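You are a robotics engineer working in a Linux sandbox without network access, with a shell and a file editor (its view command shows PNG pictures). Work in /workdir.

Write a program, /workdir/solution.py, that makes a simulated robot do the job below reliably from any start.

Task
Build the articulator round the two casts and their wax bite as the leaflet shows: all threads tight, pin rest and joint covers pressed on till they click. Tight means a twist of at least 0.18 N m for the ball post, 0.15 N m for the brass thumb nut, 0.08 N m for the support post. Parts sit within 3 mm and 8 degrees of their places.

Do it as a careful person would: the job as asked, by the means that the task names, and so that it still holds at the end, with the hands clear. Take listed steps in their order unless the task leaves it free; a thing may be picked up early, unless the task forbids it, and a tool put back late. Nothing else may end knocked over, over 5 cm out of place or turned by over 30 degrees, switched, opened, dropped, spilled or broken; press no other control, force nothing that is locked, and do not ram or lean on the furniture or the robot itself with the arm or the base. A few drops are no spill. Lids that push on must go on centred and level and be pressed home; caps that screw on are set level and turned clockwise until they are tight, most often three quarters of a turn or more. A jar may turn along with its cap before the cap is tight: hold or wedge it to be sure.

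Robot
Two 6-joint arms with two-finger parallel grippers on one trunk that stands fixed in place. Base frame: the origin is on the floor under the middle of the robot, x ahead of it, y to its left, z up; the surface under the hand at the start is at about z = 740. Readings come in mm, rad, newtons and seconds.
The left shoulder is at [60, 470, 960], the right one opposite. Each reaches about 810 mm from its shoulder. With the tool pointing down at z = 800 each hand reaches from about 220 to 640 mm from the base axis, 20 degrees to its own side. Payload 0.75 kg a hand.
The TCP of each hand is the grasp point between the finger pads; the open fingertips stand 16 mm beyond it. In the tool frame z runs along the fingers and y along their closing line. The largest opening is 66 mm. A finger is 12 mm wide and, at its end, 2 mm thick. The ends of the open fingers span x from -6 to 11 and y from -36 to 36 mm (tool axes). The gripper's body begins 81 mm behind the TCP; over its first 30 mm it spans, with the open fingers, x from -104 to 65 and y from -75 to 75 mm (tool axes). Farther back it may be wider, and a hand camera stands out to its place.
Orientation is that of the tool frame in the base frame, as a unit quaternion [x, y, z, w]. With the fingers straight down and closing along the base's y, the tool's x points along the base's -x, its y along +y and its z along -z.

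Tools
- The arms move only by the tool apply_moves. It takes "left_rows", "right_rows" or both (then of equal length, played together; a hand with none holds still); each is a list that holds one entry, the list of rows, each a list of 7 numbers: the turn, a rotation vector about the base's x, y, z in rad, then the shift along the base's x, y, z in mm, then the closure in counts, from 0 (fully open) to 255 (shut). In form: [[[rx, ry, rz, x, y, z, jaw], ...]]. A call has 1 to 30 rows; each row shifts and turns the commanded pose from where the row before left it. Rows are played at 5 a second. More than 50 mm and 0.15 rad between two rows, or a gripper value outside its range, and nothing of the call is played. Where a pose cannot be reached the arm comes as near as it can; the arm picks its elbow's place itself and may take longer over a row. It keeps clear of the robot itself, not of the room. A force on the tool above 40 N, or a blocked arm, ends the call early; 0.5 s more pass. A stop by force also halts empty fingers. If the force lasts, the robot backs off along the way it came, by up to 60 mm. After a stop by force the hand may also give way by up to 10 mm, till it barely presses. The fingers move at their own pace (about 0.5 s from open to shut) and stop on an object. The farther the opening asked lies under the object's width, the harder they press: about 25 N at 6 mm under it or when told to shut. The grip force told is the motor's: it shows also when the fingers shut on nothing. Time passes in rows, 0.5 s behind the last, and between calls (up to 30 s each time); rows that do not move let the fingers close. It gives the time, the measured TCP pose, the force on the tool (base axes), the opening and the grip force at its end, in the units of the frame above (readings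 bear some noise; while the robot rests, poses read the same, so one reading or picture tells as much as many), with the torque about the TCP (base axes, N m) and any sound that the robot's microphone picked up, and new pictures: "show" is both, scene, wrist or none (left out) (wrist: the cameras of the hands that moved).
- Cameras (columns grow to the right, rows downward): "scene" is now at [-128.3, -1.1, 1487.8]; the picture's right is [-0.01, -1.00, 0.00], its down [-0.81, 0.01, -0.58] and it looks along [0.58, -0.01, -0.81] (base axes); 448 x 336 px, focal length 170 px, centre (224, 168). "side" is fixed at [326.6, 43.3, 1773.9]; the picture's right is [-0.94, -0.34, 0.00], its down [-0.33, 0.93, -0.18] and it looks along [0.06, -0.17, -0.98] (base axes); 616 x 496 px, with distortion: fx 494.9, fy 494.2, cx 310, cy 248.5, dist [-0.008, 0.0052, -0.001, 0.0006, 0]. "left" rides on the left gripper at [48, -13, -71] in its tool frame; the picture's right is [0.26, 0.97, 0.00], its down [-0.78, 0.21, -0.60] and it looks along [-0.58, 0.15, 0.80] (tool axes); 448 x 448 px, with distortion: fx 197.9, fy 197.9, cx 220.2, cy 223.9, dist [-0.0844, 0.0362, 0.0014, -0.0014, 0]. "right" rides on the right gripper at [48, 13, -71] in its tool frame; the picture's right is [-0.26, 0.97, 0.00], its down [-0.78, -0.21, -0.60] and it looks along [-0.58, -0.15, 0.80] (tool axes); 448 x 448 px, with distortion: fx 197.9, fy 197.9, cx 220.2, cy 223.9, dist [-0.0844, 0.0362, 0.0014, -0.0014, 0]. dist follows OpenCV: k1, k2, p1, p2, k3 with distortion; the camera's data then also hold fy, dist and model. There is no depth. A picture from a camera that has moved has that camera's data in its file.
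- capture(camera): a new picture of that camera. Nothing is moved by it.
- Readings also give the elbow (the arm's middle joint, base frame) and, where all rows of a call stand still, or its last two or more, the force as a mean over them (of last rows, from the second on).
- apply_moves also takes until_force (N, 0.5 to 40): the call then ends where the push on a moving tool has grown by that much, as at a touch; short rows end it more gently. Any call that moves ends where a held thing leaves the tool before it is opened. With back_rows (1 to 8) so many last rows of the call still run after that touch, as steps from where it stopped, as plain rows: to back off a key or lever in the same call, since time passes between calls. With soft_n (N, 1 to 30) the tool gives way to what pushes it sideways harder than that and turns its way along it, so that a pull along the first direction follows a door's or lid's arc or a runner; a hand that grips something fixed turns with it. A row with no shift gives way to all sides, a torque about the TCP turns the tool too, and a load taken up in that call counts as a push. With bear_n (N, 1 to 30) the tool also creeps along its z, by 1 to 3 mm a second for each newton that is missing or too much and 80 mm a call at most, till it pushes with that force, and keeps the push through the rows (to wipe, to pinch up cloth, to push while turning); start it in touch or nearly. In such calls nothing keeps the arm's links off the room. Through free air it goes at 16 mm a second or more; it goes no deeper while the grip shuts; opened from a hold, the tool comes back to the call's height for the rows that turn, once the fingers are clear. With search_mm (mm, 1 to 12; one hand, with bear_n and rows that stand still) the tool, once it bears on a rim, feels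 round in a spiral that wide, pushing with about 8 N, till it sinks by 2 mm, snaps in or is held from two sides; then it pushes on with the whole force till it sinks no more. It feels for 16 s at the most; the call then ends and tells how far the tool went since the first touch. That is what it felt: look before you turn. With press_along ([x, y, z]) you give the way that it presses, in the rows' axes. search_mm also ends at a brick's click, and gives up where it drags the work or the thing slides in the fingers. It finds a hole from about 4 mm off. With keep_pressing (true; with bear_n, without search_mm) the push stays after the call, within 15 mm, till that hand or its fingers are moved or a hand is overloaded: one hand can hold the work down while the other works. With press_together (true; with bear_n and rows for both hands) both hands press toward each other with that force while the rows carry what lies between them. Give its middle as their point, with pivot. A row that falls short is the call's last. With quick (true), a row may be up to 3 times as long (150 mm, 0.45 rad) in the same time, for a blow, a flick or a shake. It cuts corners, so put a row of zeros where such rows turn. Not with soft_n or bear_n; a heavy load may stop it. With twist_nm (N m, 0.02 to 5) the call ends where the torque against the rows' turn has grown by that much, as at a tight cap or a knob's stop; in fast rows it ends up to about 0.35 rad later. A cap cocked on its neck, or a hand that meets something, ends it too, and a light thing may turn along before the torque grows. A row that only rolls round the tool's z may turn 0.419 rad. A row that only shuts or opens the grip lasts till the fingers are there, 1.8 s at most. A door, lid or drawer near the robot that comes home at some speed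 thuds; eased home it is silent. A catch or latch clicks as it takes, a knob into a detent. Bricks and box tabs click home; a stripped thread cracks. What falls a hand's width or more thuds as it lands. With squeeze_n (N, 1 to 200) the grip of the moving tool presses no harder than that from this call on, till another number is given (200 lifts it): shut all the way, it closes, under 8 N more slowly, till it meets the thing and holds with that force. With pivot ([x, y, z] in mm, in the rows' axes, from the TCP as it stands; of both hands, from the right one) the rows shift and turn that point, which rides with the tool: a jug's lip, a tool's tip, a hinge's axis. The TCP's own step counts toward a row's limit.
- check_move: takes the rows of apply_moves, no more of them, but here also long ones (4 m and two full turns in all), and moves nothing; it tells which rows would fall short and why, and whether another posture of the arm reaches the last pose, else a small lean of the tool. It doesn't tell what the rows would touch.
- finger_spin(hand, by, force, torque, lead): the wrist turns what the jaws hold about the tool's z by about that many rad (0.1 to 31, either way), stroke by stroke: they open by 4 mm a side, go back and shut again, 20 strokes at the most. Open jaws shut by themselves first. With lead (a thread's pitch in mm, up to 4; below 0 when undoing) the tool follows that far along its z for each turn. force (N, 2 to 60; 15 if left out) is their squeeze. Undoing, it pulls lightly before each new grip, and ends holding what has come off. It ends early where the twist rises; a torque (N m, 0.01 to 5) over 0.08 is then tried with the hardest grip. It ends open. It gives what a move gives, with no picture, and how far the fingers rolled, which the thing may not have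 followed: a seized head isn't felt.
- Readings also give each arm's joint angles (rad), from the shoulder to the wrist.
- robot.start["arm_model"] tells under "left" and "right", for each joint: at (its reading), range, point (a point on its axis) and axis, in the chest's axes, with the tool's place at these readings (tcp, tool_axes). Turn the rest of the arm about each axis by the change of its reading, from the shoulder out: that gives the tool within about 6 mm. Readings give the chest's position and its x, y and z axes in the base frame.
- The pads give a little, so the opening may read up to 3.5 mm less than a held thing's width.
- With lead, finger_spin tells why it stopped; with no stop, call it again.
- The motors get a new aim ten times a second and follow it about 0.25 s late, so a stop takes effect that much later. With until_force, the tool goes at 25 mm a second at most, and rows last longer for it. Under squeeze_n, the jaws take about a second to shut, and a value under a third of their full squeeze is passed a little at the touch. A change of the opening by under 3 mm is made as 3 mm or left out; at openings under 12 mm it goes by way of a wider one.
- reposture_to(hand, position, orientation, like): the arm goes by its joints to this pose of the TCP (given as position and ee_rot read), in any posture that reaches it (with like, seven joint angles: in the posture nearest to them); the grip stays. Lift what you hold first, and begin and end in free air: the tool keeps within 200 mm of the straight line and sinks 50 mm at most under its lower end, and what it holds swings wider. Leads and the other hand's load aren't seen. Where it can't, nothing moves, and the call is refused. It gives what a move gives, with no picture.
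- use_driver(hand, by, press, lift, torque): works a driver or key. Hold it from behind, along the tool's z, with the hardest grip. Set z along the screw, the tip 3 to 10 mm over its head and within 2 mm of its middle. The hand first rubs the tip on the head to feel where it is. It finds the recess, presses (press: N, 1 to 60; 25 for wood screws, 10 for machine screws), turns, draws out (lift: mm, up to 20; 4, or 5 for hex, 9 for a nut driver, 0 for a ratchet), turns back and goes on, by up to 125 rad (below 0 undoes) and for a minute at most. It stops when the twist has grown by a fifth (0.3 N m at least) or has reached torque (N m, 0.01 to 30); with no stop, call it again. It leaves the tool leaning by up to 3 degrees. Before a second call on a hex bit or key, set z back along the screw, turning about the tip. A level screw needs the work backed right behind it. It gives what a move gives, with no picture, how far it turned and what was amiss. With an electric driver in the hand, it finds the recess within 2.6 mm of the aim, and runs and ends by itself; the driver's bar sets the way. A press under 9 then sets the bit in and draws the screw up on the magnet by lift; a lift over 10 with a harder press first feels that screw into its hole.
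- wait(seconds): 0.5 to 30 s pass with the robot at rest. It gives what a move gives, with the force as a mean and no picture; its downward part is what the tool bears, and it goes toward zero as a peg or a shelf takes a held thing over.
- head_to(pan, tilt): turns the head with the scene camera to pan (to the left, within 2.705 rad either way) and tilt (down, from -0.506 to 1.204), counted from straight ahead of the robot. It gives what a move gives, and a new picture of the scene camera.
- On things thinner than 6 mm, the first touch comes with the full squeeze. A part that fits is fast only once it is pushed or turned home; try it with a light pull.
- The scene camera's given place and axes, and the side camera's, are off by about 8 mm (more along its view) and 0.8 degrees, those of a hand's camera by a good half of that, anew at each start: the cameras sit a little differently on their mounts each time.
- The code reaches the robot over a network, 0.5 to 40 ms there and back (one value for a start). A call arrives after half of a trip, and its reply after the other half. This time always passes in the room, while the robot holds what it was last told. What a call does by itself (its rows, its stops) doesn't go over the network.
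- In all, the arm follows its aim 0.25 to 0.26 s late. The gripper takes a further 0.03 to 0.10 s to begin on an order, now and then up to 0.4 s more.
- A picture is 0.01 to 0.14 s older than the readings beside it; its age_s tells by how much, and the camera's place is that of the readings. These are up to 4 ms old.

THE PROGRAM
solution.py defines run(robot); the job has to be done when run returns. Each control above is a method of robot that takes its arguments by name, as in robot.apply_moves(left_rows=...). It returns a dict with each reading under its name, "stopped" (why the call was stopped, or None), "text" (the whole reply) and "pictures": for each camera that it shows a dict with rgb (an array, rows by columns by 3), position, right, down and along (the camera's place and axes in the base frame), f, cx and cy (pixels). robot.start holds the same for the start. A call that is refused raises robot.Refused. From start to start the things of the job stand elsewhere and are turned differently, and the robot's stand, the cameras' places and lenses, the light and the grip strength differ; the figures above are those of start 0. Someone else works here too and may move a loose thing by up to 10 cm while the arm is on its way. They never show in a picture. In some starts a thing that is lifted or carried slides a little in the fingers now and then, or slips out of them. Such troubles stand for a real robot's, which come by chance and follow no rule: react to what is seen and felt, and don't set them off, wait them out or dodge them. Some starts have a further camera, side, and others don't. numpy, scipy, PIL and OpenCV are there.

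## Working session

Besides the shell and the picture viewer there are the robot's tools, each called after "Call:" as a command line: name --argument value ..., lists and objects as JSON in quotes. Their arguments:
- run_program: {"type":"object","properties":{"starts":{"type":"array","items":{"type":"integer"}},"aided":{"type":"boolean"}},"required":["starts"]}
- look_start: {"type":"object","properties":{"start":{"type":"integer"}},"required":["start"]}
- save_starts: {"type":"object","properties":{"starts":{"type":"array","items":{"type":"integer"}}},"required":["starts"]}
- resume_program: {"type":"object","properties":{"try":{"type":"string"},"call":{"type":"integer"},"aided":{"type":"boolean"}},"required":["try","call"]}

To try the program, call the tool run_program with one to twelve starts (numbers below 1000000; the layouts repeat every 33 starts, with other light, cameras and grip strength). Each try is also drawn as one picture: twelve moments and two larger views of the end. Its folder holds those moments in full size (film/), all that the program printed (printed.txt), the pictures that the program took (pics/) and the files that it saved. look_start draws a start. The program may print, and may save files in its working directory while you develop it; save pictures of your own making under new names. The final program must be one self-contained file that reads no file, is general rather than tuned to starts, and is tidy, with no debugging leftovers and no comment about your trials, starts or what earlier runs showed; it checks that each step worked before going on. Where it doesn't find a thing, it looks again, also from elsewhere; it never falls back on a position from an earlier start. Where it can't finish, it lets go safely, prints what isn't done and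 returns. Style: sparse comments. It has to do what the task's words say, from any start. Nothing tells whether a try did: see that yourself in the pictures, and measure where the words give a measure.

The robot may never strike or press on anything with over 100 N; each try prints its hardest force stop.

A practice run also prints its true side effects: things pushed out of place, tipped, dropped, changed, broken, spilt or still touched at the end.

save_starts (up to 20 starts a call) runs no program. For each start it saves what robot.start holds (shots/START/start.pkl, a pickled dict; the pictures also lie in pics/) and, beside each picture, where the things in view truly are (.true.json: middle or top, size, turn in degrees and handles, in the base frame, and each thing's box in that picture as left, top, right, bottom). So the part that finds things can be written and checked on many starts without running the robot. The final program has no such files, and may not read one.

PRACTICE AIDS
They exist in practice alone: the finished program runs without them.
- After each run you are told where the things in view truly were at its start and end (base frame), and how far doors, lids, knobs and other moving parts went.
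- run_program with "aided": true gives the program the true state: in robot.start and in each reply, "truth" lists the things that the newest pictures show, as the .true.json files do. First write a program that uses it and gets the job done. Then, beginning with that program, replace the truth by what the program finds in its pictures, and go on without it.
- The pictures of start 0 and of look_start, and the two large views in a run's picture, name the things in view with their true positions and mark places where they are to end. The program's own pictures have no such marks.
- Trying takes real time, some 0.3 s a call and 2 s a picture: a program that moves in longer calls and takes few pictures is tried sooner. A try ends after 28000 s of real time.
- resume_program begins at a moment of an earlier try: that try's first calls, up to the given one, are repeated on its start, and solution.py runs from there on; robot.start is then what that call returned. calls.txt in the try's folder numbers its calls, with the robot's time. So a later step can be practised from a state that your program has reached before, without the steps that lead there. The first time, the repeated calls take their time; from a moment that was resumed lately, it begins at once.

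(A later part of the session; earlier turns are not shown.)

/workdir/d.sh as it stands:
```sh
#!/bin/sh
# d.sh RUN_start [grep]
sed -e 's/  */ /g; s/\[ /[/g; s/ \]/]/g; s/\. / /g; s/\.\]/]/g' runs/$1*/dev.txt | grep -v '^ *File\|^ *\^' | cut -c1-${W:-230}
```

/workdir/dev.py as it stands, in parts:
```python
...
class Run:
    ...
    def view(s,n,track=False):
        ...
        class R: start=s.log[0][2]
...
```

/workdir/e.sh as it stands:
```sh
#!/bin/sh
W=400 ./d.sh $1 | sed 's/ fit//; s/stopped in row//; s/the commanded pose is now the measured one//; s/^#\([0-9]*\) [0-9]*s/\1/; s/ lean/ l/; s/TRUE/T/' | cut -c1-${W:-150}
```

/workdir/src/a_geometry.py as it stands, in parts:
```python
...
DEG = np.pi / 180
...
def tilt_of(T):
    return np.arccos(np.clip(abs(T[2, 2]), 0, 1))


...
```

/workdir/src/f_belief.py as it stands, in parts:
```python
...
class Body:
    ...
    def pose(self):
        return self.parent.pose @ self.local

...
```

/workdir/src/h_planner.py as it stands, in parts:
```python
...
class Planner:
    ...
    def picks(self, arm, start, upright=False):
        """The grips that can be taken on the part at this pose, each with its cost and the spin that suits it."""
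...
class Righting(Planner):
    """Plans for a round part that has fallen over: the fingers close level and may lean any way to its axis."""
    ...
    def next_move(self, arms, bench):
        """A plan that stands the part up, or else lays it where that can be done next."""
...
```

Call:
run_program --starts '[0,1,2,3,5,6]' --aided true

```text
start 0: the program ran to its end; ended at 640 s after 208 calls; force stops 0; side effects: none; picture: runs/026_start0/film.png
truly, at the start (base frame, mm): articulator base middle [575.0, -168.0, 794.0], turned -101.0 degrees; pillar middle [528.0, 185.0, 781.0], turned -90.0 degrees; pillar middle [476.0, 185.0, 781.0], turned -90.0 degrees; cross bar middle [418.0, -68.0, 746.0], turned -103.0 degrees; green mounting plate middle [346.0, -400.0, 747.0], turned -73.0 degrees; plaster block middle [565.0, -309.0, 751.0], turned -69.0 degrees; lower cast middle [479.0, -413.0, 752.0], turned -87.0 degrees; wax bite middle [384.0, -313.0, 745.0], turned -85.0 degrees; upper cast middle [468.0, -312.0, 754.0], turned -117.0 degrees; plaster block middle [496.0, -498.0, 751.0], turned -101.0 degrees; red mounting plate middle [573.0, -403.0, 756.0], turned -106.0 degrees; upper arm middle [635.0, 57.0, 751.0], turned -97.0 degrees; guide pin middle [579.0, 186.0, 812.0], turned -90.0 degrees; ball post middle [336.0, -96.0, 758.0], turned -83.0 degrees; ball post middle [407.0, -192.0, 758.0], turned -97.0 degrees; pin rest middle [340.0, -211.0, 748.0], turned -96.0 degrees
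truly, at the end (base frame, mm): articulator base middle [575.0, -168.0, 794.0], turned -101.0 degrees; pillar middle [528.0, 185.0, 781.0], turned -90.0 degrees; pillar middle [476.0, 185.0, 781.0], turned -90.0 degrees; cross bar middle [418.0, -68.0, 746.0], turned -103.0 degrees; green mounting plate middle [346.0, -400.0, 747.0], turned -73.0 degrees; plaster block middle [577.0, -299.0, 751.0], turned -69.0 degrees; lower cast middle [479.0, -413.0, 752.0], turned -87.0 degrees; wax bite middle [384.0, -313.0, 745.0], turned -85.0 degrees; upper cast middle [468.0, -312.0, 754.0], turned -117.0 degrees; plaster block middle [496.0, -498.0, 751.0], turned -101.0 degrees; red mounting plate middle [573.0, -403.0, 756.0], turned -106.0 degrees; upper arm middle [635.0, 57.0, 751.0], turned -97.0 degrees; guide pin middle [579.0, 186.0, 812.0], turned -90.0 degrees; ball post middle [351.0, -48.0, 758.0], turned -82.0 degrees; ball post middle [408.0, -186.0, 758.0], turned -112.0 degrees; pin rest middle [340.0, -211.0, 748.0], turned -96.0 degrees
[('ball', 6), ('support', 33), ('cover', 4), ('ball', 4), ('cover', 'the cover could not be stood up again')] 71

start 1: the program ran to its end; ended at 645 s after 208 calls; force stops 0; side effects: none; picture: runs/026_start1/film.png
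truly, at the start (base frame, mm): articulator base middle [528.0, -129.0, 794.0], turned -88.0 degrees; pillar middle [528.0, 185.0, 781.0], turned -90.0 degrees; pillar middle [476.0, 185.0, 781.0], turned -90.0 degrees; cross bar middle [354.0, 77.0, 746.0], turned -62.0 degrees; green mounting plate middle [371.0, -423.0, 747.0], turned -87.0 degrees; plaster block middle [552.0, -337.0, 751.0], turned -104.0 degrees; lower cast middle [488.0, -426.0, 752.0], turned -106.0 degrees; wax bite middle [332.0, -277.0, 745.0], turned -91.0 degrees; upper cast middle [458.0, -300.0, 754.0], turned -107.0 degrees; plaster block middle [484.0, -545.0, 751.0], turned -87.0 degrees; red mounting plate middle [621.0, -439.0, 756.0], turned -99.0 degrees; upper arm middle [516.0, 58.0, 751.0], turned -92.0 degrees; guide pin middle [579.0, 186.0, 812.0], turned -90.0 degrees; ball post middle [378.0, -66.0, 758.0], turned -112.0 degrees; ball post middle [398.0, -152.0, 758.0], turned -118.0 degrees; pin rest middle [335.0, -133.0, 748.0], turned -111.0 degrees
truly, at the end (base frame, mm): articulator base middle [528.0, -129.0, 794.0], turned -88.0 degrees; pillar middle [528.0, 185.0, 781.0], turned -90.0 degrees; pillar middle [476.0, 185.0, 781.0], turned -90.0 degrees; cross bar middle [354.0, 77.0, 746.0], turned -62.0 degrees; green mounting plate middle [371.0, -423.0, 747.0], turned -87.0 degrees; plaster block middle [552.0, -337.0, 751.0], turned -104.0 degrees; lower cast middle [488.0, -426.0, 752.0], turned -106.0 degrees; wax bite middle [332.0, -277.0, 745.0], turned -91.0 degrees; upper cast middle [458.0, -300.0, 754.0], turned -107.0 degrees; plaster block middle [484.0, -545.0, 751.0], turned -87.0 degrees; red mounting plate middle [632.0, -438.0, 756.0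], turned -92.0 degrees; upper arm middle [516.0, 58.0, 751.0], turned -92.0 degrees; guide pin middle [579.0, 186.0, 812.0], turned -90.0 degrees; ball post middle [402.0, -25.0, 758.0], turned -107.0 degrees; ball post middle [417.0, -151.0, 758.0], turned -126.0 degrees; pin rest middle [335.0, -133.0, 748.0], turned -111.0 degrees
[('ball', 4), ('support', 30), ('cover', 5), ('ball', 8), ('cover', 'the cover could not be stood up again')] 90

start 2: the program ran to its end; ended at 728 s after 213 calls; force stops 0; side effects: none; picture: runs/026_start2/film.png
truly, at the start (base frame, mm): articulator base middle [559.0, -149.0, 794.0], turned -99.0 degrees; pillar middle [528.0, 185.0, 781.0], turned -90.0 degrees; pillar middle [476.0, 185.0, 781.0], turned -90.0 degrees; cross bar middle [343.0, 24.0, 746.0], turned -103.0 degrees; green mounting plate middle [326.0, -410.0, 747.0], turned -88.0 degrees; plaster block middle [566.0, -310.0, 751.0], turned -102.0 degrees; lower cast middle [469.0, -428.0, 752.0], turned -64.0 degrees; wax bite middle [358.0, -214.0, 745.0], turned -95.0 degrees; upper cast middle [467.0, -300.0, 754.0], turned -66.0 degrees; plaster block middle [444.0, -546.0, 751.0], turned -92.0 degrees; red mounting plate middle [560.0, -413.0, 756.0], turned -85.0 degrees; upper arm middle [502.0, 53.0, 751.0], turned -94.0 degrees; guide pin middle [579.0, 186.0, 812.0], turned -90.0 degrees; ball post middle [408.0, -118.0, 758.0], turned -85.0 degrees; ball post middle [424.0, -217.0, 758.0], turned -78.0 degrees; pin rest middle [347.0, -126.0, 748.0], turned -122.0 degrees
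truly, at the end (base frame, mm): articulator base middle [559.0, -149.0, 794.0], turned -99.0 degrees; pillar middle [528.0, 185.0, 781.0], turned -90.0 degrees; pillar middle [476.0, 185.0, 781.0], turned -90.0 degrees; cross bar middle [343.0, 24.0, 746.0], turned -103.0 degrees; green mounting plate middle [326.0, -410.0, 747.0], turned -88.0 degrees; plaster block middle [566.0, -310.0, 751.0], turned -102.0 degrees; lower cast middle [469.0, -428.0, 752.0], turned -64.0 degrees; wax bite middle [358.0, -214.0, 745.0], turned -95.0 degrees; upper cast middle [467.0, -300.0, 754.0], turned -66.0 degrees; plaster block middle [444.0, -546.0, 751.0], turned -92.0 degrees; red mounting plate middle [560.0, -413.0, 756.0], turned -85.0 degrees; upper arm middle [502.0, 53.0, 751.0], turned -94.0 degrees; guide pin middle [579.0, 186.0, 812.0], turned -90.0 degrees; ball post middle [440.0, -42.0, 758.0], turned -138.0 degrees; ball post middle [353.0, -315.0, 758.0], turned -130.0 degrees; pin rest middle [347.0, -126.0, 748.0], turned -122.0 degrees
[('ball', 18), ('support', 31), ('cover', 4), ('ball', 96), ('cover', 4)] 103

start 3: the program ran to its end; ended at 1128 s after 276 calls; force stops 0; side effects: none; picture: runs/026_start3/film.png
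truly, at the start (base frame, mm): articulator base middle [493.0, -157.0, 794.0], turned -83.0 degrees; pillar middle [528.0, 185.0, 781.0], turned -90.0 degrees; pillar middle [476.0, 185.0, 781.0], turned -90.0 degrees; cross bar middle [392.0, 41.0, 746.0], turned -127.0 degrees; green mounting plate middle [372.0, -412.0, 747.0], turned -88.0 degrees; plaster block middle [557.0, -294.0, 751.0], turned -60.0 degrees; lower cast middle [469.0, -402.0, 752.0], turned -99.0 degrees; wax bite middle [362.0, -324.0, 745.0], turned -102.0 degrees; upper cast middle [443.0, -302.0, 754.0], turned -91.0 degrees; plaster block middle [506.0, -526.0, 751.0], turned -112.0 degrees; red mounting plate middle [552.0, -400.0, 756.0], turned -115.0 degrees; upper arm middle [579.0, 35.0, 751.0], turned -76.0 degrees; guide pin middle [579.0, 186.0, 812.0], turned -90.0 degrees; ball post middle [334.0, -59.0, 758.0], turned -92.0 degrees; ball post middle [359.0, -145.0, 758.0], turned -127.0 degrees; pin rest middle [354.0, -254.0, 748.0], turned -101.0 degrees
truly, at the end (base frame, mm): articulator base middle [493.0, -157.0, 794.0], turned -83.0 degrees; pillar middle [528.0, 185.0, 781.0], turned -90.0 degrees; pillar middle [476.0, 185.0, 781.0], turned -90.0 degrees; cross bar middle [347.0, 95.0, 746.0], turned 53.0 degrees; green mounting plate middle [372.0, -412.0, 747.0], turned -88.0 degrees; plaster block middle [557.0, -294.0, 751.0], turned -60.0 degrees; lower cast middle [469.0, -402.0, 752.0], turned -99.0 degrees; wax bite middle [362.0, -324.0, 745.0], turned -102.0 degrees; upper cast middle [443.0, -302.0, 754.0], turned -91.0 degrees; plaster block middle [506.0, -526.0, 751.0], turned -112.0 degrees; red mounting plate middle [558.0, -420.0, 756.0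], turned -117.0 degrees; upper arm middle [579.0, 35.0, 751.0], turned -76.0 degrees; guide pin middle [579.0, 186.0, 812.0], turned -90.0 degrees; ball post middle [434.0, 4.0, 758.0], turned 89.0 degrees; ball post middle [432.0, -125.0, 750.0], turned -44.0 degrees; pin rest middle [333.0, -221.0, 748.0], turned -117.0 degrees
no plan cover
[('ball', 'the ball could not be stood up again'), ('support', 30), ('ball', 60), ('cover', 'the red slipped out')] 434

start 5: the program ran to its end; ended at 928 s after 298 calls; force stops 0; side effects: none; picture: runs/026_start5/film.png
truly, at the start (base frame, mm): articulator base middle [522.0, -163.0, 794.0], turned -91.0 degrees; pillar middle [528.0, 185.0, 781.0], turned -90.0 degrees; pillar middle [476.0, 185.0, 781.0], turned -90.0 degrees; cross bar middle [343.0, 49.0, 746.0], turned -70.0 degrees; green mounting plate middle [351.0, -408.0, 747.0], turned -86.0 degrees; plaster block middle [548.0, -296.0, 751.0], turned -63.0 degrees; lower cast middle [493.0, -423.0, 752.0], turned -94.0 degrees; wax bite middle [393.0, -322.0, 745.0], turned -82.0 degrees; upper cast middle [466.0, -333.0, 754.0], turned -80.0 degrees; plaster block middle [459.0, -513.0, 751.0], turned -114.0 degrees; red mounting plate middle [610.0, -416.0, 756.0], turned -99.0 degrees; upper arm middle [493.0, 26.0, 751.0], turned -92.0 degrees; guide pin middle [579.0, 186.0, 812.0], turned -90.0 degrees; ball post middle [408.0, -200.0, 758.0], turned -103.0 degrees; ball post middle [359.0, -132.0, 758.0], turned -104.0 degrees; pin rest middle [321.0, -214.0, 748.0], turned -96.0 degrees
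truly, at the end (base frame, mm): articulator base middle [522.0, -163.0, 794.0], turned -91.0 degrees; pillar middle [528.0, 185.0, 781.0], turned -90.0 degrees; pillar middle [476.0, 185.0, 781.0], turned -90.0 degrees; cross bar middle [343.0, 49.0, 746.0], turned -70.0 degrees; green mounting plate middle [351.0, -408.0, 747.0], turned -86.0 degrees; plaster block middle [548.0, -296.0, 751.0], turned -63.0 degrees; lower cast middle [493.0, -423.0, 752.0], turned -94.0 degrees; wax bite middle [393.0, -322.0, 745.0], turned -82.0 degrees; upper cast middle [466.0, -333.0, 754.0], turned -80.0 degrees; plaster block middle [459.0, -513.0, 751.0], turned -114.0 degrees; red mounting plate middle [606.0, -422.0, 756.0], turned -103.0 degrees; upper arm middle [493.0, 26.0, 751.0], turned -92.0 degrees; guide pin middle [579.0, 186.0, 812.0], turned -90.0 degrees; ball post middle [411.0, -198.0, 758.0], turned -119.0 degrees; ball post middle [368.0, -89.0, 758.0], turned -103.0 degrees; pin rest middle [321.0, -214.0, 748.0], turned -96.0 degrees
[('ball', 4), ('support', 32), ('cover', 'the cover could not be stood up again'), ('ball', 5), ('cover', 'the cover could not be stood up again')] 152

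start 6: the program ran to its end; ended at 658 s after 178 calls; force stops 0; side effects: none; picture: runs/026_start6/film.png
truly, at the start (base frame, mm): articulator base middle [481.0, -137.0, 794.0], turned -95.0 degrees; pillar middle [528.0, 185.0, 781.0], turned -90.0 degrees; pillar middle [476.0, 185.0, 781.0], turned -90.0 degrees; cross bar middle [405.0, 30.0, 746.0], turned -111.0 degrees; green mounting plate middle [340.0, -409.0, 747.0], turned -61.0 degrees; plaster block middle [647.0, -207.0, 751.0], turned -92.0 degrees; lower cast middle [452.0, -428.0, 752.0], turned -88.0 degrees; wax bite middle [375.0, -320.0, 745.0], turned -90.0 degrees; upper cast middle [470.0, -329.0, 754.0], turned -108.0 degrees; plaster block middle [442.0, -530.0, 751.0], turned -104.0 degrees; red mounting plate middle [571.0, -422.0, 756.0], turned -83.0 degrees; upper arm middle [576.0, 29.0, 751.0], turned -90.0 degrees; guide pin middle [579.0, 186.0, 812.0], turned -90.0 degrees; ball post middle [314.0, -96.0, 758.0], turned -82.0 degrees; ball post middle [335.0, -171.0, 758.0], turned -104.0 degrees; pin rest middle [336.0, -245.0, 748.0], turned -95.0 degrees
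truly, at the end (base frame, mm): articulator base middle [481.0, -137.0, 794.0], turned -95.0 degrees; pillar middle [528.0, 185.0, 781.0], turned -90.0 degrees; pillar middle [476.0, 185.0, 781.0], turned -90.0 degrees; cross bar middle [405.0, 30.0, 746.0], turned -111.0 degrees; green mounting plate middle [340.0, -409.0, 747.0], turned -61.0 degrees; plaster block middle [647.0, -207.0, 751.0], turned -92.0 degrees; lower cast middle [452.0, -428.0, 752.0], turned -88.0 degrees; wax bite middle [375.0, -320.0, 745.0], turned -90.0 degrees; upper cast middle [470.0, -329.0, 754.0], turned -108.0 degrees; plaster block middle [442.0, -530.0, 751.0], turned -104.0 degrees; red mounting plate middle [572.0, -422.0, 756.0], turned -83.0 degrees; upper arm middle [576.0, 29.0, 751.0], turned -90.0 degrees; guide pin middle [579.0, 186.0, 812.0], turned -90.0 degrees; ball post middle [292.0, -33.0, 758.0], turned 179.0 degrees; ball post middle [353.0, -138.0, 758.0], turned -104.0 degrees; pin rest middle [336.0, -245.0, 748.0], turned -95.0 degrees
[('ball', 4), ('support', 40), ('cover', 'the cover was not found again'), ('ball', 29), ('cover', 9)] 89
```

```bash
cd /workdir; for s in 0 1 5; do echo == $s; W=130 ./e.sh 026_start$s | grep -A400 -m1 'DROPPED cover' | grep -v ' aim \| shut \|hover\|CHECK\|Traceback\|job\.\|raise' | grep -v ball | head -42; done
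```

```text
== 0
78 DROPPED cover 0.91 W[696.8 -364.5 740] y-89.1 t0.0 the cover slipped out
82 examined cover 0.78 W[707 -366.2 740] y-90.9 t0.0 r w66.0 l39 F[2 -0 2] 0.01 False
82 STOOD cover 0.78 W[707 -366.2 740] y-90.9 t0.0 4
104 lifted cover 0.87 W[696.2 -311.9 781.4] y-89.2 t0.1 r w24.5 l26 F[5 2 -4]
106 DROPPED cover 0.87 W[704.4 -311.4 740] y-89.4 t0.0 the cover slipped out
110 examined cover 0.84 W[710.6 -292.6 753.9] y-119.7 t86.9 r w66.0 l40 F[-2 -1 2] 93.11 False
117 lifted cover 0.92 W[703.8 -369.3 767.5] y-91.4 t0.6 r w24.7 l26 F[8 1 -5]
120 down cover 0.81 W[692.3 -439.1 740.6] y-121.3 t0.7 r w24.7 l27 F[-4 -0 3]
122 left cover 0.98 W[691.8 -439.2 740] y-121.3 t0.0 r w36.6 l27 F[2 0 -4]
123 examined cover 0.88 W[711 -292.6 753.3] y-117.3 t88.0 r w65.6 l40 F[10 3 -3] 92.04 False
129 lifted cover 0.92 W[689.3 -438.5 769.6] y-122.1 t0.7 r w24.7 l25 F[4 0 -4]
132 down cover 0.94 W[690.8 -540 740.4] y-91.2 t0.3 r w24.7 l26 F[-9 1 4]
134 left cover 0.93 W[690.3 -539.6 740] y-90.6 t0.0 r w36.7 l26 F[-1 0 -4]
135 examined cover 0.78 W[710.9 -292.7 753.3] y62.7 t87.7 r w65.8 l40 F[8 3 -3] 92.28 False
140 lifted plaster 0.98 W[561.8 -311.2 769.2] y-69.1 t0.3 T[564.3 -308.3 769] y-69 t0 r w57.2 l0 F[-0 -1 -5]
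143 down plaster 0.87 W[568.8 -300.1 739.9] y-68.5 t0.1 T[571.3 -297.3 740] y-69 t0 r w57.4 l0 F[-9 -3 6]
145 left plaster 0.8 W[568.7 -299.9 740] y-68.3 t0.0 T[571.3 -297.3 740] y-69 t0 r w66.0 l0 F[4 0 -4]
146 examined cover 0.9 W[711 -293.2 753.2] y64.9 t88.0 r w66.0 l40 F[1 1 3] 91.97 False
152 lifted plaster 0.94 W[568.4 -299.3 769.3] y-67.8 t0.4 T[570.3 -296.3 769] y-68 t0 r w57.2 l18 F[-1 0 -6]
155 down plaster 0.9 W[571.6 -299.9 740.2] y-68.2 t0.3 T[573.3 -296.3 740] y-69 t0 r w57.2 l18 F[-6 -2 4]
157 left plaster 0.89 W[571.4 -298.9 740] y-68.6 t0.0 T[573.3 -296.3 740] y-69 t0 r w66.0 l18 F[-1 -1 -4]
158 examined cover 0.93 W[711.2 -293.4 753.1] y63.5 t87.5 r w66.0 l40 F[-0 1 3] 92.51 False
164 lifted plaster 0.98 W[572.9 -299.3 770.4] y-68.7 t0.5 T[575.3 -296.3 771] y-69 t0 r w57.4 l0 F[-0 0 -5]
167 down plaster 0.91 W[571.6 -298.5 740] y-68.7 t0.3 T[573.3 -295.3 740] y-69 t0 r w57.4 l0 F[2 0 5]
169 left plaster 0.79 W[571.6 -298.2 740] y-68.7 t0.0 T[573.3 -295.3 740] y-69 t0 r w66.0 l0 F[-0 -0 -4]
170 examined cover 0.85 W[711.3 -293.2 753] y60.8 t87.7 r w66.0 l41 F[3 0 3] 92.26 False
177 lifted plaster 0.98 W[571.2 -298.1 770.1] y-68.8 t0.3 T[573.3 -295.3 770] y-69 t0 r w57.4 l0 F[4 2 -5]
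180 down plaster 0.89 W[569.5 -301.2 739.9] y-68.7 t0.2 T[571.3 -297.3 740] y-69 t0 r w57.4 l0 F[-10 -3 6]
182 left plaster 0.82 W[569.6 -300.7 740] y-68.5 t0.0 T[571.3 -297.3 740] y-69 t0 r w66.0 l0 F[1 0 -3]
183 examined cover 0.88 W[711 -293.1 753.4] y59.7 t87.4 r w66.0 l40 F[2 1 3] 92.63 False
188 lifted plaster 0.96 W[569 -300.4 768.9] y-68.4 t0.1 T[571.3 -297.3 769] y-69 t0 r w57.1 l0 F[1 -0 -5]
191 down plaster 0.87 W[569.6 -300.1 740.1] y-68.4 t0.2 T[572.3 -297.3 740] y-69 t0 r w57.1 l0 F[-9 -3 7]
193 left plaster 0.81 W[570.7 -302.4 740] y-68.3 t0.0 T[573.3 -299.3 740] y-69 t0 r w66.0 l0 F[-0 0 -4]
194 examined cover 0.86 W[710.8 -293.2 753.2] y63.8 t88.4 r w66.0 l40 F[-2 0 2] 91.63 False
200 lifted plaster 0.97 W[569.9 -301.7 770.3] y-68.4 t0.2 T[572.3 -299.3 770] y-69 t0 r w57.2 l0 F[-0 0 -5]
203 down plaster 0.88 W[572.3 -299.5 739.8] y-68.1 t0.6 T[574.3 -296.3 740] y-69 t0 r w57.2 l1 F[4 0 6]
205 left plaster 0.82 W[573.7 -302.5 740] y-68.3 t0.0 T[576.3 -299.3 740] y-69 t0 r w66.0 l1 F[-0 0 -4]
 ~~~~~~~~~~~~^^^^^
<run_path>.Trouble: the cover slipped out

During handling of the above exception, another exception occurred:

== 1
76 DROPPED cover 0.96 W[613.9 -241.9 739.9] y-90.7 t0.0 the cover slipped out
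81 examined cover 0.99 W[636.2 -221.4 740] y-91.0 t0.0 r w66.0 l32 F[3 0 3] 0.01 False
81 STOOD cover 0.99 W[636.2 -221.4 740] y-91.0 t0.0 5
103 lifted cover 0.92 W[651.6 -320.1 783.7] y-95.1 t0.1 r w24.7 l18 F[-1 -1 -4]
105 DROPPED cover 0.92 W[658.6 -318.6 739.9] y-95.3 t0.0 the cover slipped out
109 examined cover 0.96 W[724.1 -306.9 757] y-87.3 t0.0 r w66.0 l39 F[-3 -2 2] 179.99 False
117 lifted red 0.93 W[619.3 -436.9 768.8] y-95.7 t0.2 T[621 -436 769] y-99 t0 r w55.0 l18 F[8 -0 -4]
120 down red 0.9 W[630.7 -440.3 739.5] y-91.5 t0.2 T[632 -440 740] y-95 t0 r w55.0 l18 F[-11 -0 4]
122 left red 0.93 W[630.4 -440.1 740] y-91.7 t0.0 T[632 -440 740] y-95 t0 r w65.9 l18 F[-2 -1 -4]
123 examined cover 0.86 W[723.7 -307.5 757] y-39.6 t0.0 r w65.9 l40 F[-3 -0 2] 179.99 False
130 lifted red 0.93 W[627.4 -441.6 767.3] y-92.0 t0.7 T[629 -441 768] y-96 t1 r w55.0 l17 F[0 0 -5]
133 down red 0.9 W[630.8 -439.9 739.8] y-91.7 t0.2 T[632 -440 740] y-95 t0 r w55.0 l18 F[-12 -1 6]
135 left red 0.88 W[630.3 -439.9 740] y-91.3 t0.0 T[632 -440 740] y-95 t0 r w65.9 l18 F[-2 -0 -4]
136 examined cover 0.95 W[723.4 -308.1 757] y-54.6 t0.0 r w65.9 l39 F[-8 -2 3] 179.99 False
141 lifted red 0.93 W[627.8 -439.4 767.2] y-92.7 t0.6 T[630 -439 768] y-95 t1 r w55.0 l18 F[3 -0 -4]
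144 down red 0.9 W[630.5 -439.9 739.8] y-91.5 t0.1 T[632 -440 740] y-94 t0 r w55.0 l18 F[-5 1 5]
146 left red 0.9 W[630.6 -439.8 740] y-90.9 t0.0 T[632 -440 740] y-94 t0 r w65.9 l18 F[-2 0 -4]
147 examined cover 0.86 W[723.3 -308.1 757] y-110.4 t0.0 r w65.9 l39 F[-9 -2 2] 180.0 False
154 lifted red 0.9 W[631.3 -441.8 769.1] y-90.3 t0.4 T[633 -441 769] y-94 t0 r w55.0 l18 F[11 -0 -5]
157 down red 0.87 W[631.1 -438.6 739.8] y-90.7 t0.1 T[633 -438 740] y-95 t0 r w55.0 l18 F[-12 -1 5]
159 left red 0.87 W[630.8 -438.6 740] y-90.5 t0.0 T[633 -438 740] y-95 t0 r w65.9 l18 F[-3 -0 -5]
160 examined cover 0.97 W[723.1 -308.4 757] y88.9 t0.0 r w65.9 l40 F[-2 -1 3] 179.99 False
166 lifted red 0.93 W[631.8 -440 769.9] y-91.9 t0.4 T[634 -439 771] y-95 t0 r w55.0 l18 F[1 -0 -5]
169 down red 0.9 W[631.2 -440.1 739.6] y-90.5 t0.3 T[633 -439 740] y-94 t0 r w55.0 l18 F[-0 0 5]
171 left red 0.94 W[630.9 -440.3 740] y-90.1 t0.0 T[633 -439 740] y-94 t0 r w65.9 l18 F[0 0 -4]
172 examined cover 0.85 W[723 -308.7 757] y-141.7 t0.0 r w65.9 l40 F[-8 -2 3] 180.0 False
177 lifted red 0.93 W[630.8 -440.9 768.2] y-91.7 t0.5 T[633 -440 769] y-94 t1 r w55.0 l18 F[-1 1 -5]
180 down red 0.9 W[629.8 -439.1 739.8] y-89.9 t0.1 T[632 -438 740] y-92 t0 r w55.0 l18 F[-11 -1 6]
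182 left red 0.91 W[629.7 -438.9 740] y-89.7 t0.0 T[632 -438 740] y-92 t0 r w65.9 l18 F[-1 1 -4]
183 examined cover 0.93 W[722.7 -309.1 757] y-15.6 t0.0 r w65.9 l39 F[-8 -2 2] 179.99 False
189 lifted red 0.91 W[632.6 -439.6 771.2] y-88.6 t0.7 T[635 -439 771] y-92 t1 r w55.0 l19 F[5 0 -6]
192 down red 0.88 W[630.6 -440 739.8] y-89.8 t0.1 T[633 -439 740] y-93 t0 r w55.0 l18 F[-11 -1 6]
194 left red 0.92 W[630.4 -440.1 740] y-89.5 t0.0 T[633 -439 740] y-93 t0 r w65.9 l18 F[-2 1 -4]
195 examined cover 0.91 W[722.6 -309.3 757] y141.5 t0.0 r w65.9 l40 F[4 -0 2] 179.99 False
200 lifted red 0.92 W[628.9 -439.9 767.9] y-90.0 t0.5 T[631 -439 768] y-93 t1 r w55.0 l18 F[0 1 -4]
203 down red 0.88 W[629.8 -439.5 739.9] y-89.4 t0.1 T[632 -438 740] y-92 t0 r w55.0 l18 F[-10 1 5]
205 left red 0.94 W[629.6 -439.4 740] y-88.7 t0.0 T[632 -438 740] y-92 t0 r w65.9 l18 F[-4 1 -4]
 ~~~~~~~~~~~~^^^^^
<run_path>.Trouble: the cover slipped out

During handling of the above exception, another exception occurred:

== 5
77 DROPPED cover 0.97 W[685.1 -354.7 740] y-91.8 t0.0 the cover slipped out
81 examined cover 0.8 W[742.8 -325.2 757] y33.3 t0.0 r w65.7 l39 F[-4 -0 2] 179.99 False
88 lifted cover 0.88 W[690.8 -302.6 770] y-93.4 t0.2 r w24.3 l26 F[10 4 -4]
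91 down cover 0.84 W[690.9 -460.6 739.4] y-94.6 t0.6 r w24.3 l27 F[-8 0 6]
93 left cover 0.87 W[690.7 -460.9 740] y-94.6 t0.0 r w36.5 l27 F[3 1 -4]
94 examined cover 0.83 W[742.3 -325.1 757] y-78.6 t0.0 r w65.4 l40 F[-5 -1 2] 179.99 False
100 lifted cover 0.9 W[690.7 -462.1 771.3] y-94.8 t0.1 r w24.7 l18 F[-2 0 -4]
103 down cover 0.74 W[690.6 -501.1 739.7] y-109.8 t0.3 r w24.7 l19 F[-1 0 4]
105 left cover 0.89 W[690.5 -500.8 740] y-109.5 t0.0 r w36.5 l18 F[-1 2 -5]
106 examined cover 0.76 W[742 -325.1 757] y90.8 t0.0 r w65.7 l40 F[-2 -0 3] 180.0 False
112 lifted red 0.76 W[614.6 -415.2 768.1] y-101.2 t0.6 T[610 -416 768] y-99 t0 r w54.7 l10 F[-2 -0 -5]
115 down red 0.7 W[611.4 -419.4 739.6] y-99.2 t0.3 T[607 -421 740] y-97 t0 r w54.7 l10 F[-8 -2 3]
117 left red 0.83 W[611.4 -419.3 740] y-98.9 t0.0 T[607 -421 740] y-97 t0 r w65.7 l10 F[-1 -1 -5]
118 examined cover 0.79 W[742.6 -324.6 757] y65.1 t0.0 r w65.7 l40 F[-1 1 3] 180.0 False
123 lifted red 0.8 W[611.2 -420.9 768] y-95.0 t0.4 T[607 -422 768] y-98 t0 r w54.7 l10 F[-2 0 -5]
126 down red 0.75 W[611.1 -418.9 740] y-98.9 t0.5 T[607 -420 740] y-101 t0 r w54.7 l10 F[-10 -1 5]
128 left red 0.94 W[610.9 -418.9 740] y-98.9 t0.0 T[607 -420 740] y-101 t0 r w65.7 l10 F[-1 0 -5]
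129 examined cover 0.79 W[742.5 -324.7 757] y43.7 t0.0 r w65.7 l40 F[-11 -2 3] 179.99 False
134 lifted red 0.81 W[610.3 -417.4 769.1] y-100.0 t0.3 T[606 -419 769] y-102 t0 r w54.7 l10 F[3 -0 -5]
137 down red 0.72 W[610 -420.5 740] y-98.9 t0.2 T[606 -422 740] y-101 t0 r w54.7 l10 F[-1 0 5]
139 left red 0.96 W[610.2 -420.4 740] y-99.2 t0.0 T[606 -422 740] y-101 t0 r w65.7 l10 F[-0 -0 -4]
140 examined cover 0.78 W[742.5 -324.6 757] y161.7 t0.0 r w65.7 l40 F[-7 -2 3] 180.0 False
146 lifted red 0.8 W[610 -420.3 770] y-102.4 t0.5 T[606 -422 770] y-101 t0 r w54.7 l10 F[1 0 -6]
149 down red 0.8 W[611.3 -419.4 740] y-99.1 t0.4 T[607 -421 740] y-98 t0 r w54.7 l10 F[-11 -1 5]
151 left red 0.91 W[611.2 -419 740] y-99.8 t0.0 T[607 -421 740] y-98 t0 r w65.7 l10 F[-1 0 -5]
152 examined cover 0.8 W[742.4 -324.6 757] y-153.4 t0.0 r w65.7 l40 F[-11 -1 2] 180.0 False
158 lifted red 0.77 W[611 -419.1 769.2] y-100.0 t0.1 T[606 -421 769] y-98 t0 r w54.7 l10 F[-1 -0 -5]
161 down red 0.76 W[610.5 -420.1 740.1] y-99.9 t0.1 T[606 -422 740] y-98 t0 r w54.7 l10 F[-7 -2 6]
163 left red 0.9 W[610.5 -419.8 740] y-100.7 t0.0 T[606 -422 740] y-98 t0 r w65.7 l10 F[-2 -0 -4]
164 examined cover 0.79 W[742.4 -324.3 757] y-161.6 t0.0 r w65.7 l40 F[-9 -2 3] 179.99 False
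169 lifted red 0.84 W[609.6 -420.1 768.1] y-99.9 t0.2 T[605 -422 768] y-98 t0 r w54.7 l10 F[-1 -0 -6]
172 down red 0.78 W[612.3 -420.4 740.1] y-100.8 t0.7 T[608 -422 740] y-99 t0 r w54.7 l11 F[-3 1 5]
174 left red 0.89 W[612.3 -420.1 740] y-101.1 t0.0 T[608 -422 740] y-99 t0 r w65.7 l11 F[-1 -0 -5]
 ~~~~~~~~~~~~^^^^^
<run_path>.Trouble: the cover slipped out

During handling of the above exception, another exception occurred:

 ~~~~~~~~~~~~^^^^^^
<run_path>.Trouble: the cover could not be stood up again
196 lifted cover 0.94 W[691.2 -500.5 781.6] y-109.7 t0.2 r w24.7 l18 F[-2 0 -4]
198 DROPPED cover 0.94 W[700 -501.7 739.9] y-110.1 t0.0 the cover slipped out
```

```bash
cd /workdir && W=140 ./e.sh 026_start3 | grep -v ' aim \| shut \|hover\|CHECK\|Traceback\|job\.\|raise\| down \|~\|^$' | head -64; echo == 6;  W=140 ./e.sh 026_start6 | grep -A8 -m1 'DROPPED cover'; echo == 2; W=140 ./e.sh 026_start2 | grep 'ball' | grep -v ' aim \| shut \|hover' | tail -28
```

```text
SURVEY 12 missing [] []
19 lifted ball 0.95 W[358.7 -142.6 779.6] y-91.1 t0.6 T[360 -145 779] y-127 t0 r w24.6 l0 F[0 0 -6]
21 DROPPED ball 0.95 W[365.9 -140 740] y-90.8 t0.0 T[432 -125 732] y-44 t112 the ball slipped out
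25 examined ball 0.88 B[-39.6 -73.9 16.3] y-178.5 t65.4 T[-39.2 -58.8 -8] y39 t112 r w65.9 l2 F[-1 -1 2] 114.71 False
33 lifted rest 0.93 B[67.3 -67.7 30.6] y-5.5 t0.5 T[67.5 -67.8 30.9] y-15 t0 r w33.0 l0 F[-1 -1 -6]
38 left rest 0.95 W[330.8 -219.5 740] y-117.3 t0.0 T[333 -222 739.9] y-126 t0 r w44.8 l1 F[-0 -1 -5]
39 examined ball 0.85 B[-39.6 -74 16.5] y-178.2 t65.5 T[-39.2 -58.8 -8] y39 t112 r w65.9 l2 F[-7 -8 0] 114.59 False
44 lifted rest 0.92 W[330.4 -219.2 770.3] y-117.4 t0.5 T[332 -222 769.9] y-127 t0 r w33.0 l1 F[-1 -1 -6]
49 left rest 0.98 W[329.9 -220 740] y-117.7 t0.0 T[332 -222 739.9] y-124 t0 r w44.8 l1 F[-1 -1 -6]
50 examined ball 0.81 B[-39.5 -74.1 16.8] y-178.2 t65.5 T[-39.2 -58.8 -8] y39 t112 r w65.6 l2 F[-8 -6 1] 114.64 False
55 lifted rest 0.93 W[331.5 -220 769.5] y-118.8 t0.3 T[333 -222 768.9] y-124 t0 r w32.6 l0 F[-0 -2 -6]
60 left rest 0.93 W[331.2 -219.2 740] y-118.2 t0.0 T[333 -221 739.9] y-122 t0 r w44.8 l1 F[-1 -0 -5]
61 examined ball 0.79 B[-39.7 -73.9 16.5] y179.1 t65.1 T[-39.2 -58.8 -8] y39 t112 r w65.6 l2 F[-5 -6 2] 114.99 False
67 lifted rest 0.93 W[332.8 -218.3 771.1] y-120.2 t0.4 T[334 -221 770.9] y-122 t0 r w32.6 l0 F[-0 -0 -6]
72 left rest 0.95 W[329.8 -219.3 740] y-118.9 t0.0 T[332 -222 739.9] y-120 t0 r w44.5 l1 F[1 -1 -5]
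73 examined ball 0.84 B[-39.6 -74 16.5] y-178.3 t65.3 T[-39.2 -58.8 -8] y39 t112 r w65.6 l2 F[-8 -8 2] 114.83 False
78 lifted rest 0.92 W[330.7 -219.7 769.2] y-120.7 t0.5 T[332 -222 768.9] y-121 t0 r w32.6 l0 F[-0 -1 -6]
83 left rest 0.93 W[329.9 -219.2 740] y-119.2 t0.0 T[332 -221 739.9] y-118 t0 r w44.5 l1 F[0 -1 -4]
84 examined ball 0.79 B[-39.6 -74 16.7] y-179.1 t65.1 T[-39.2 -58.8 -8] y39 t112 r w65.9 l2 F[-8 -8 0] 114.95 False
89 lifted rest 0.93 W[330.9 -219.2 771] y-120.3 t0.1 T[332 -221 770.9] y-119 t0 r w32.6 l0 F[0 -0 -7]
94 left rest 0.95 W[330.3 -219.2 740] y-119.6 t0.0 T[332 -221 739.9] y-118 t0 r w44.5 l1 F[-0 -1 -5]
95 examined ball 0.74 B[-39.6 -74 16.9] y-178.0 t64.9 T[-39.2 -58.8 -8] y39 t112 r w65.9 l2 F[-7 -7 1] 115.17 False
100 lifted rest 0.92 W[330.1 -219.1 770.4] y-120.1 t0.1 T[332 -221 769.9] y-118 t0 r w32.6 l0 F[-1 -1 -6]
105 left rest 0.96 W[332.7 -218.4 740] y-119.8 t0.0 T[334 -221 739.9] y-118 t0 r w44.5 l1 F[0 -0 -6]
106 examined ball 0.74 B[-39.5 -74.1 16.9] y-177.2 t65.3 T[-39.2 -58.8 -8] y39 t112 r w65.9 l2 F[-7 -8 1] 114.79 False
111 lifted rest 0.92 W[333.2 -217.8 769.3] y-120.2 t0.1 T[335 -220 768.9] y-118 t0 r w32.6 l1 F[1 0 -6]
116 left rest 0.97 W[330.8 -219 740] y-120.8 t0.0 T[333 -221 739.9] y-117 t0 r w44.5 l1 F[-0 -1 -6]
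<run_path>.Trouble: the ball slipped out
During handling of the above exception, another exception occurred:
<run_path>.Trouble: the ball could not be stood up again
126 lifted support 0.87 W[672.7 -453.8 780.7] y-85.2 t0.4 r w16.6 l18 F[3 -0 -5]
128 DROPPED support 0.87 W[680.5 -450.3 739.9] y-84.9 t0.0 the support slipped out
132 examined support 0.83 W[707.7 -440.5 748.2] y107.8 t89.5 r w65.6 l40 F[0 0 2] 90.46 False
138 lifted support 0.68 W[708.1 -442.6 794.1] y107.1 t89.9 r w17.0 l26 F[9 -0 -4]
143 left support 0.76 W[588 -479 747.5] y-0.4 t89.7 r w28.8 l26 F[-1 -1 -5]
144 examined support 0.81 W[588.2 -477.8 748.7] y-0.1 t89.1 r w65.9 l8 F[10 -1 -3] 89.14 False
151 lifted support 0.93 W[588.7 -476.3 794.6] y-2.6 t89.1 r w17.0 l37 F[14 -3 -5]
157 left support 0.81 W[591.1 -485.1 740] y179.7 t0.1 r w29.1 l40 F[14 -5 -5]
158 examined support 0.87 W[591 -485.3 740] y-87.0 t0.0 r w65.9 l8 F[8 -1 -3] 0.04 False
158 STOOD support 0.87 W[591 -485.3 740] y-87.0 t0.0 30
166 lifted ball 0.95 W[335.5 -52 784.3] y-82.9 t0.5 T[335 -55 784] y-92 t0 r w25.0 l0 F[-0 -1 -5]
168 DROPPED ball 0.95 W[337.7 -49.2 740.2] y-83.3 t0.0 T[411 -15 732] y102 t112 the ball slipped out
174 examined ball 0.76 W[419.8 12.9 757.3] y-50.9 t68.3 T[405 1 732] y67 t112 l w65.9 l21 F[1 -3 3] 111.73 False
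197 lifted bar 0.73 W[394.9 45.7 767] y51.4 t0.4 T[392 44 767] y-128 t0 l w23.4 l46 F[6 -6 -6]
203 left bar 0.95 W[350.5 98.6 740] y-127.7 t0.1 T[347 95 740] y53 t0 l w35.2 l46 F[5 -10 -4]
205 examined ball 0.68 W[420.2 13.6 756.8] y-48.1 t68.7 T[405 1 732] y67 t112 l w65.9 l21 F[2 -4 3] 111.29 False
218 lifted ball 0.63 W[416.6 15.5 801.5] y-51.1 t68.4 T[402 2 775] y68 t112 r w24.6 l36 F[4 8 -6]
224 left ball 0.14 W[431.2 12.4 746.8] y179.9 t29.9 T[434 4 740] y89 t0 r w36.8 l46 F[7 6 -6]
228 examined ball 0.9 W[436.7 6.2 740] y-88.8 t0.0 T[434 4 740] y89 t0 l w65.9 l24 F[2 -2 3] 0.03 False
228 STOOD ball 0.9 W[436.7 6.2 740] y-88.8 t0.0 T[434 4 740] y89 t0 60
236 lifted cover 0.9 W[637.2 -390.2 782.6] y-88.3 t0.2 r w25.0 l18 F[2 1 -5]
238 DROPPED cover 0.9 W[646.7 -390.6 739.7] y-88.7 t0.0 the cover slipped out
242 examined cover 0.99 W[666.6 -390.5 753.1] y90.0 t85.6 r w65.9 l31 F[-1 -0 3] 94.44 False
248 lifted red 0.83 W[551.2 -401 770.3] y-116.6 t1.0 T[554 -399 770] y-116 t0 r w55.0 l0 F[3 0 -5]
253 left red 0.86 W[549.9 -420.1 740] y-114.8 t0.0 T[553 -419 740] y-113 t0 r w65.9 l1 F[1 -0 -6]
254 examined cover 0.99 W[666.6 -390.7 753.2] y87.1 t85.7 r w65.9 l30 F[2 1 2] 94.26 False
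260 lifted red 0.8 W[550.8 -420 769.2] y-113.2 t0.7 T[554 -419 769] y-113 t0 r w55.0 l0 F[-1 -0 -5]
265 left red 0.89 W[551.2 -420.3 740] y-115.2 t0.0 T[554 -419 740] y-115 t0 r w65.9 l1 F[-1 1 -5]
266 examined cover 0.99 W[665.9 -390.5 753.9] y-88.3 t85.9 r w65.9 l30 F[2 0 3] 94.11 False
 #271 apply_moves {'show': 'wrist'} STOP  6 (right hand): the held thing left the tool;  []
<run_path>.Trouble: the cover slipped out
During handling of the above exception, another exception occurred:
 self.make_room(body)
 if other.kind not in HOLDERS and not other.fallen and self.stage(other, self.base.pose @ seat_of(other), around, also):
== 6
86 DROPPED cover 0.97 W[596.1 -310.1 739.8] y-90.9 t0.0 the cover slipped out
CHECKPOINT dropped call 88
Traceback (most recent call last):
<run_path>.Trouble: the cover slipped out

During handling of the above exception, another exception occurred:
== 2
20 lifted ball 0.96 W[420.2 -218.6 780.9] y-90.8 t0.3 T[424 -217 781] y-78 t0 r w24.8 l0 F[-2 -1 -5]
22 DROPPED ball 0.96 W[425.4 -216.3 740.1] y-90.6 t0.0 T[475 -205 735] y-75 t90 the ball slipped out
27 examined ball 0.86 W[454.5 -210.7 752.1] y103.5 t88.5 T[475 -205 735] y-75 t90 r w65.8 l0 F[-3 -2 3] 88.48 False
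32 lifted ball 0.95 W[455.7 -211.8 798.2] y103.5 t87.9 T[476 -206 781] y-76 t90 r w24.8 l28 F[7 4 -4]
36 down ball 0.86 W[348.4 -316.7 742.5] y60.2 t15.0 T[353 -316 742] y-124 t12 r w24.8 l45 F[-6 -4 12]
38 left ball 0.84 W[350.6 -316.8 740] y60.4 t0.2 T[353 -315 740] y-130 t0 r w36.8 l45 F[4 4 -5]
40 examined ball 0.8 W[350.8 -316.7 740] y-96.1 t0.0 T[353 -315 740] y-130 t0 r w65.8 l0 F[1 0 4] 0.02 False
40 STOOD ball 0.8 W[350.8 -316.7 740] y-96.1 t0.0 T[353 -315 740] y-130 t0 18
101 lifted ball 0.9 W[407.8 -120.4 787.6] y-83.4 t1.0 T[413 -118 788] y-84 t1 r w24.8 l1 F[-1 -0 -5]
103 DROPPED ball 0.9 W[408.8 -115.3 740] y-83.1 t0.0 T[493 -53 732] y-39 t112 the ball slipped out
109 examined ball 0.95 W[473.9 -63.5 757.6] y127.7 t64.3 T[493 -53 732] y-39 t112 r w65.8 l23 F[-2 -2 2] 115.66 False
130 lifted ball 0.99 W[473.6 -64.2 803] y128.8 t65.4 T[493 -53 777] y-39 t113 r w24.8 l9 F[-2 -2 -5]
133 down ball 0.98 B[-44.8 -86.5 13.2] y-88.3 t86.6 T[-62.5 -86.9 -5] y96 t91 r w24.8 l31 F[-9 -8 13]
135 left ball 0.98 B[-44.8 -81.6 13] y-89.0 t87.6 T[-62.3 -81.9 -5] y95 t90 r w36.8 l28 F[4 3 -4]
136 examined ball 0.96 B[-45.3 -81.2 11.8] y-83.8 t89.4 T[-62.3 -81.9 -5] y95 t90 r w65.8 l19 F[1 -1 -3] 89.42 False
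144 lifted ball 0.95 B[-41.9 -75.7 55] y-85.9 t88.2 T[-59.3 -75.3 37] y94 t91 r w24.4 l9 F[2 0 -4]
147 down ball 0.91 W[471.4 -57.4 752.3] y179.6 t89.4 T[477 -39 735] y-1 t89 r w24.4 l11 F[1 2 4]
149 left ball 0.08 W[471.3 -57.2 752.2] y179.7 t89.4 T[468 -31 732] y27 t112 r w36.3 l11 F[-1 -1 -5]
155 examined ball 0.95 W[456.4 -47.7 757.4] y159.6 t68.7 T[468 -31 732] y27 t112 r w66.0 l26 F[2 1 3] 111.27 False
172 lifted ball 0.92 W[454.1 -50.7 800.6] y155.4 t68.2 T[466 -33 775] y27 t112 r w24.6 l5 F[-1 -2 -4]
175 down ball 0.94 W[448 -53.7 753.3] y-179.9 t89.0 T[453 -33 735] y-3 t89 r w24.6 l28 F[-8 -7 6]
177 left ball 0.6 W[452 -47.7 752.8] y-168.4 t89.3 T[455 -28 732] y40 t112 r w36.6 l28 F[1 1 -4]
178 examined ball 0.98 W[450.8 -45.3 756.8] y-177.5 t66.4 T[455 -28 732] y40 t112 r w66.0 l22 F[3 5 -3] 113.64 False
189 lifted ball 0.59 W[447.7 -43.4 796.7] y-166.0 t67.7 T[451 -25 771] y39 t112 l w24.6 l37 F[6 -6 -6]
193 down ball 0.73 W[442.9 -40.9 746.8] y90.1 t29.6 T[458 -39 744] y-159 t29 l w24.4 l47 F[-4 9 4]
195 left ball 0.25 W[442.9 -40.9 746.6] y90.0 t29.6 T[440 -42 740] y-138 t0 l w36.3 l47 F[5 -9 -5]
199 examined ball 0.93 W[435.5 -44.7 740] y-87.8 t0.0 T[440 -42 740] y-138 t0 r w66.0 l17 F[-1 -1 4] 0.01 False
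199 STOOD ball 0.93 W[435.5 -44.7 740] y-87.8 t0.0 T[440 -42 740] y-138 t0 96
```

```bash
cd /workdir && cat > t25.py <<'E'
from dev import *
for a in sys.argv[1:]:
    s,n=a.split(':');r=Run(s);v=r.view(int(n),True);j=v.job
    for b in j.belief.bodies:
        if b.fallen and b.pose[2,2]<.9:
            t0=time.time();R=Righting(j.belief,b)
            print(a,b.kind,b.pose[:3,3],b.pose[:3,2],'picks',[[round(tilt_of(b.pose@sp@g)/DEG) for c,g,sp in R.picks(arm,b.pose)] for arm in j.belief.arms],end=' ')
            p=R.next_move(j.belief.arms,j.bench)
            print(p and (p.arm.side,p.handle.width,p.way[0][:3,3],p.way[0][:3,2]),round(time.time()-t0))
E
python t25.py 026_start3:243 026_start0:123 026_start1:123 026_start5:94;  W=150 ./e.sh 026_start2 | sed -n '/^109 exam/,/^130 lif/p' | cut -c1-170
```

```text
026_start3:243 ball [ 416.75 -125.8   757.19] [ 0.9   0.15 -0.4 ] picks [[], []] 109 examined ball 0.95 W[473.9 -63.5 757.6] y127.7 t64.3 T[493 -53 732] y-39 t112 r w65.8 l23 F[-2 -2 2] 115.66 False
110 hover ball 0.96 W[473.7 -63.8 757.9] y129.6 t64.5 T[493 -53 732] y-39 t112 r w41.6 l9 F[1 1 2]
112 aim ball 0.89 W[473.6 -63.8 757.9] y128.4 t65.1 T[493 -53 732] y-39 t112 r w41.6 l8 F[-2 -1 2] [0.5 0.8 4.1 -0 -0 0]
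113 aim ball 0.93 W[473.6 -63.8 757.9] y128.2 t65.2 T[493 -53 732] y-39 t112 r w41.6 l10 F[4 3 -4] [-2.9 2.3 2.7 0 0 -0]
114 aim ball 0.9 W[473.6 -63.8 757.9] y128.2 t65.2 T[493 -53 732] y-39 t112 r w41.6 l6 F[-0 -1 -4] [7.6 6.4 4 0 -0 0]
115 aim ball 0.96 W[473.7 -63.8 757.9] y128.4 t65.3 T[493 -53 732] y-39 t112 r w41.6 l9 F[-3 -2 -4] [-1.5 1.2 0.8 0 0 -0]
116 aim ball 0.93 W[473.7 -63.8 757.9] y128.6 t65.4 T[493 -53 732] y-39 t112 r w41.6 l10 F[12 12 -2] [-0.1 -2.4 -0.4 -0 0 -0]
118 hover ball 0.96 W[473.7 -63.8 757.9] y128.6 t65.3 T[493 -53 732] y-39 t112 r w41.6 l10 F[3 2 3]
120 aim ball 0.95 W[473.7 -63.8 757.9] y128.7 t65.3 T[493 -53 732] y-39 t112 r w41.6 l12 F[-12 -11 2] [-9.1 -9 -12.3 -0 0 -0]
121 aim ball 0.9 W[473.7 -63.8 757.9] y128.7 t65.3 T[493 -53 732] y-39 t112 r w41.6 l7 F[4 3 3] [5.4 7.4 4.1 0 -0 0]
122 aim ball 0.95 W[473.7 -63.8 757.9] y128.7 t65.4 T[493 -53 732] y-39 t112 r w41.6 l11 F[-3 -3 2] [-6.1 -6 -7.6 -0 0 -0]
123 aim ball 0.91 W[473.7 -63.8 757.9] y128.6 t65.4 T[493 -53 732] y-39 t112 r w41.6 l8 F[3 3 1] [4.1 3.9 4.5 0 -0 0]
124 aim ball 0.95 W[473.7 -63.8 757.9] y128.6 t65.4 T[493 -53 732] y-39 t112 r w41.6 l11 F[-0 -0 0] [-5.1 -3.7 -6 -0 0 0]
126 hover ball 0.95 W[473.7 -63.8 757.9] y128.6 t65.4 T[493 -53 732] y-39 t112 r w41.6 l10 F[1 -0 2]
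128 aim ball 0.93 W[473.7 -63.9 757.9] y128.6 t65.4 T[493 -53 732] y-39 t112 r w41.6 l9 F[-7 -6 3] [0.3 -0.2 0.3 0 -0 -0]
129 shut ball 0.95 W[474.4 -63.4 757.9] y128.9 t65.5 T[493 -52 732] y-40 t112 r w24.8 l10 F[-1 -1 2]
130 lifted ball 0.99 W[473.6 -64.2 803] y128.8 t65.4 T[493 -53 777] y-39 t113 r w24.8 l9 F[-2 -2 -5]Traceback (most recent call last):
  File "/workdir/t25.py", line 8, in <module>
    p=R.next_move(j.belief.arms,j.bench)
  File "/workdir/src/h_planner.py", line 153, in next_move
    places = [spot[:3, 3] for _, spot in self.free_spots(bench, np.zeros((0, 2)))]
                                         ~~~~~~~~~~~~~~~^^^^^^^^^^^^^^^^^^^^^^^^^
  File "/workdir/src/h_planner.py", line 106, in free_spots
    for place in BENCH_GRID[::2, ::2][bench[::2, ::2]]:
                                      ~~~~~^^^^^^^^^^
TypeError: 'NoneType' object is not subscriptable
```

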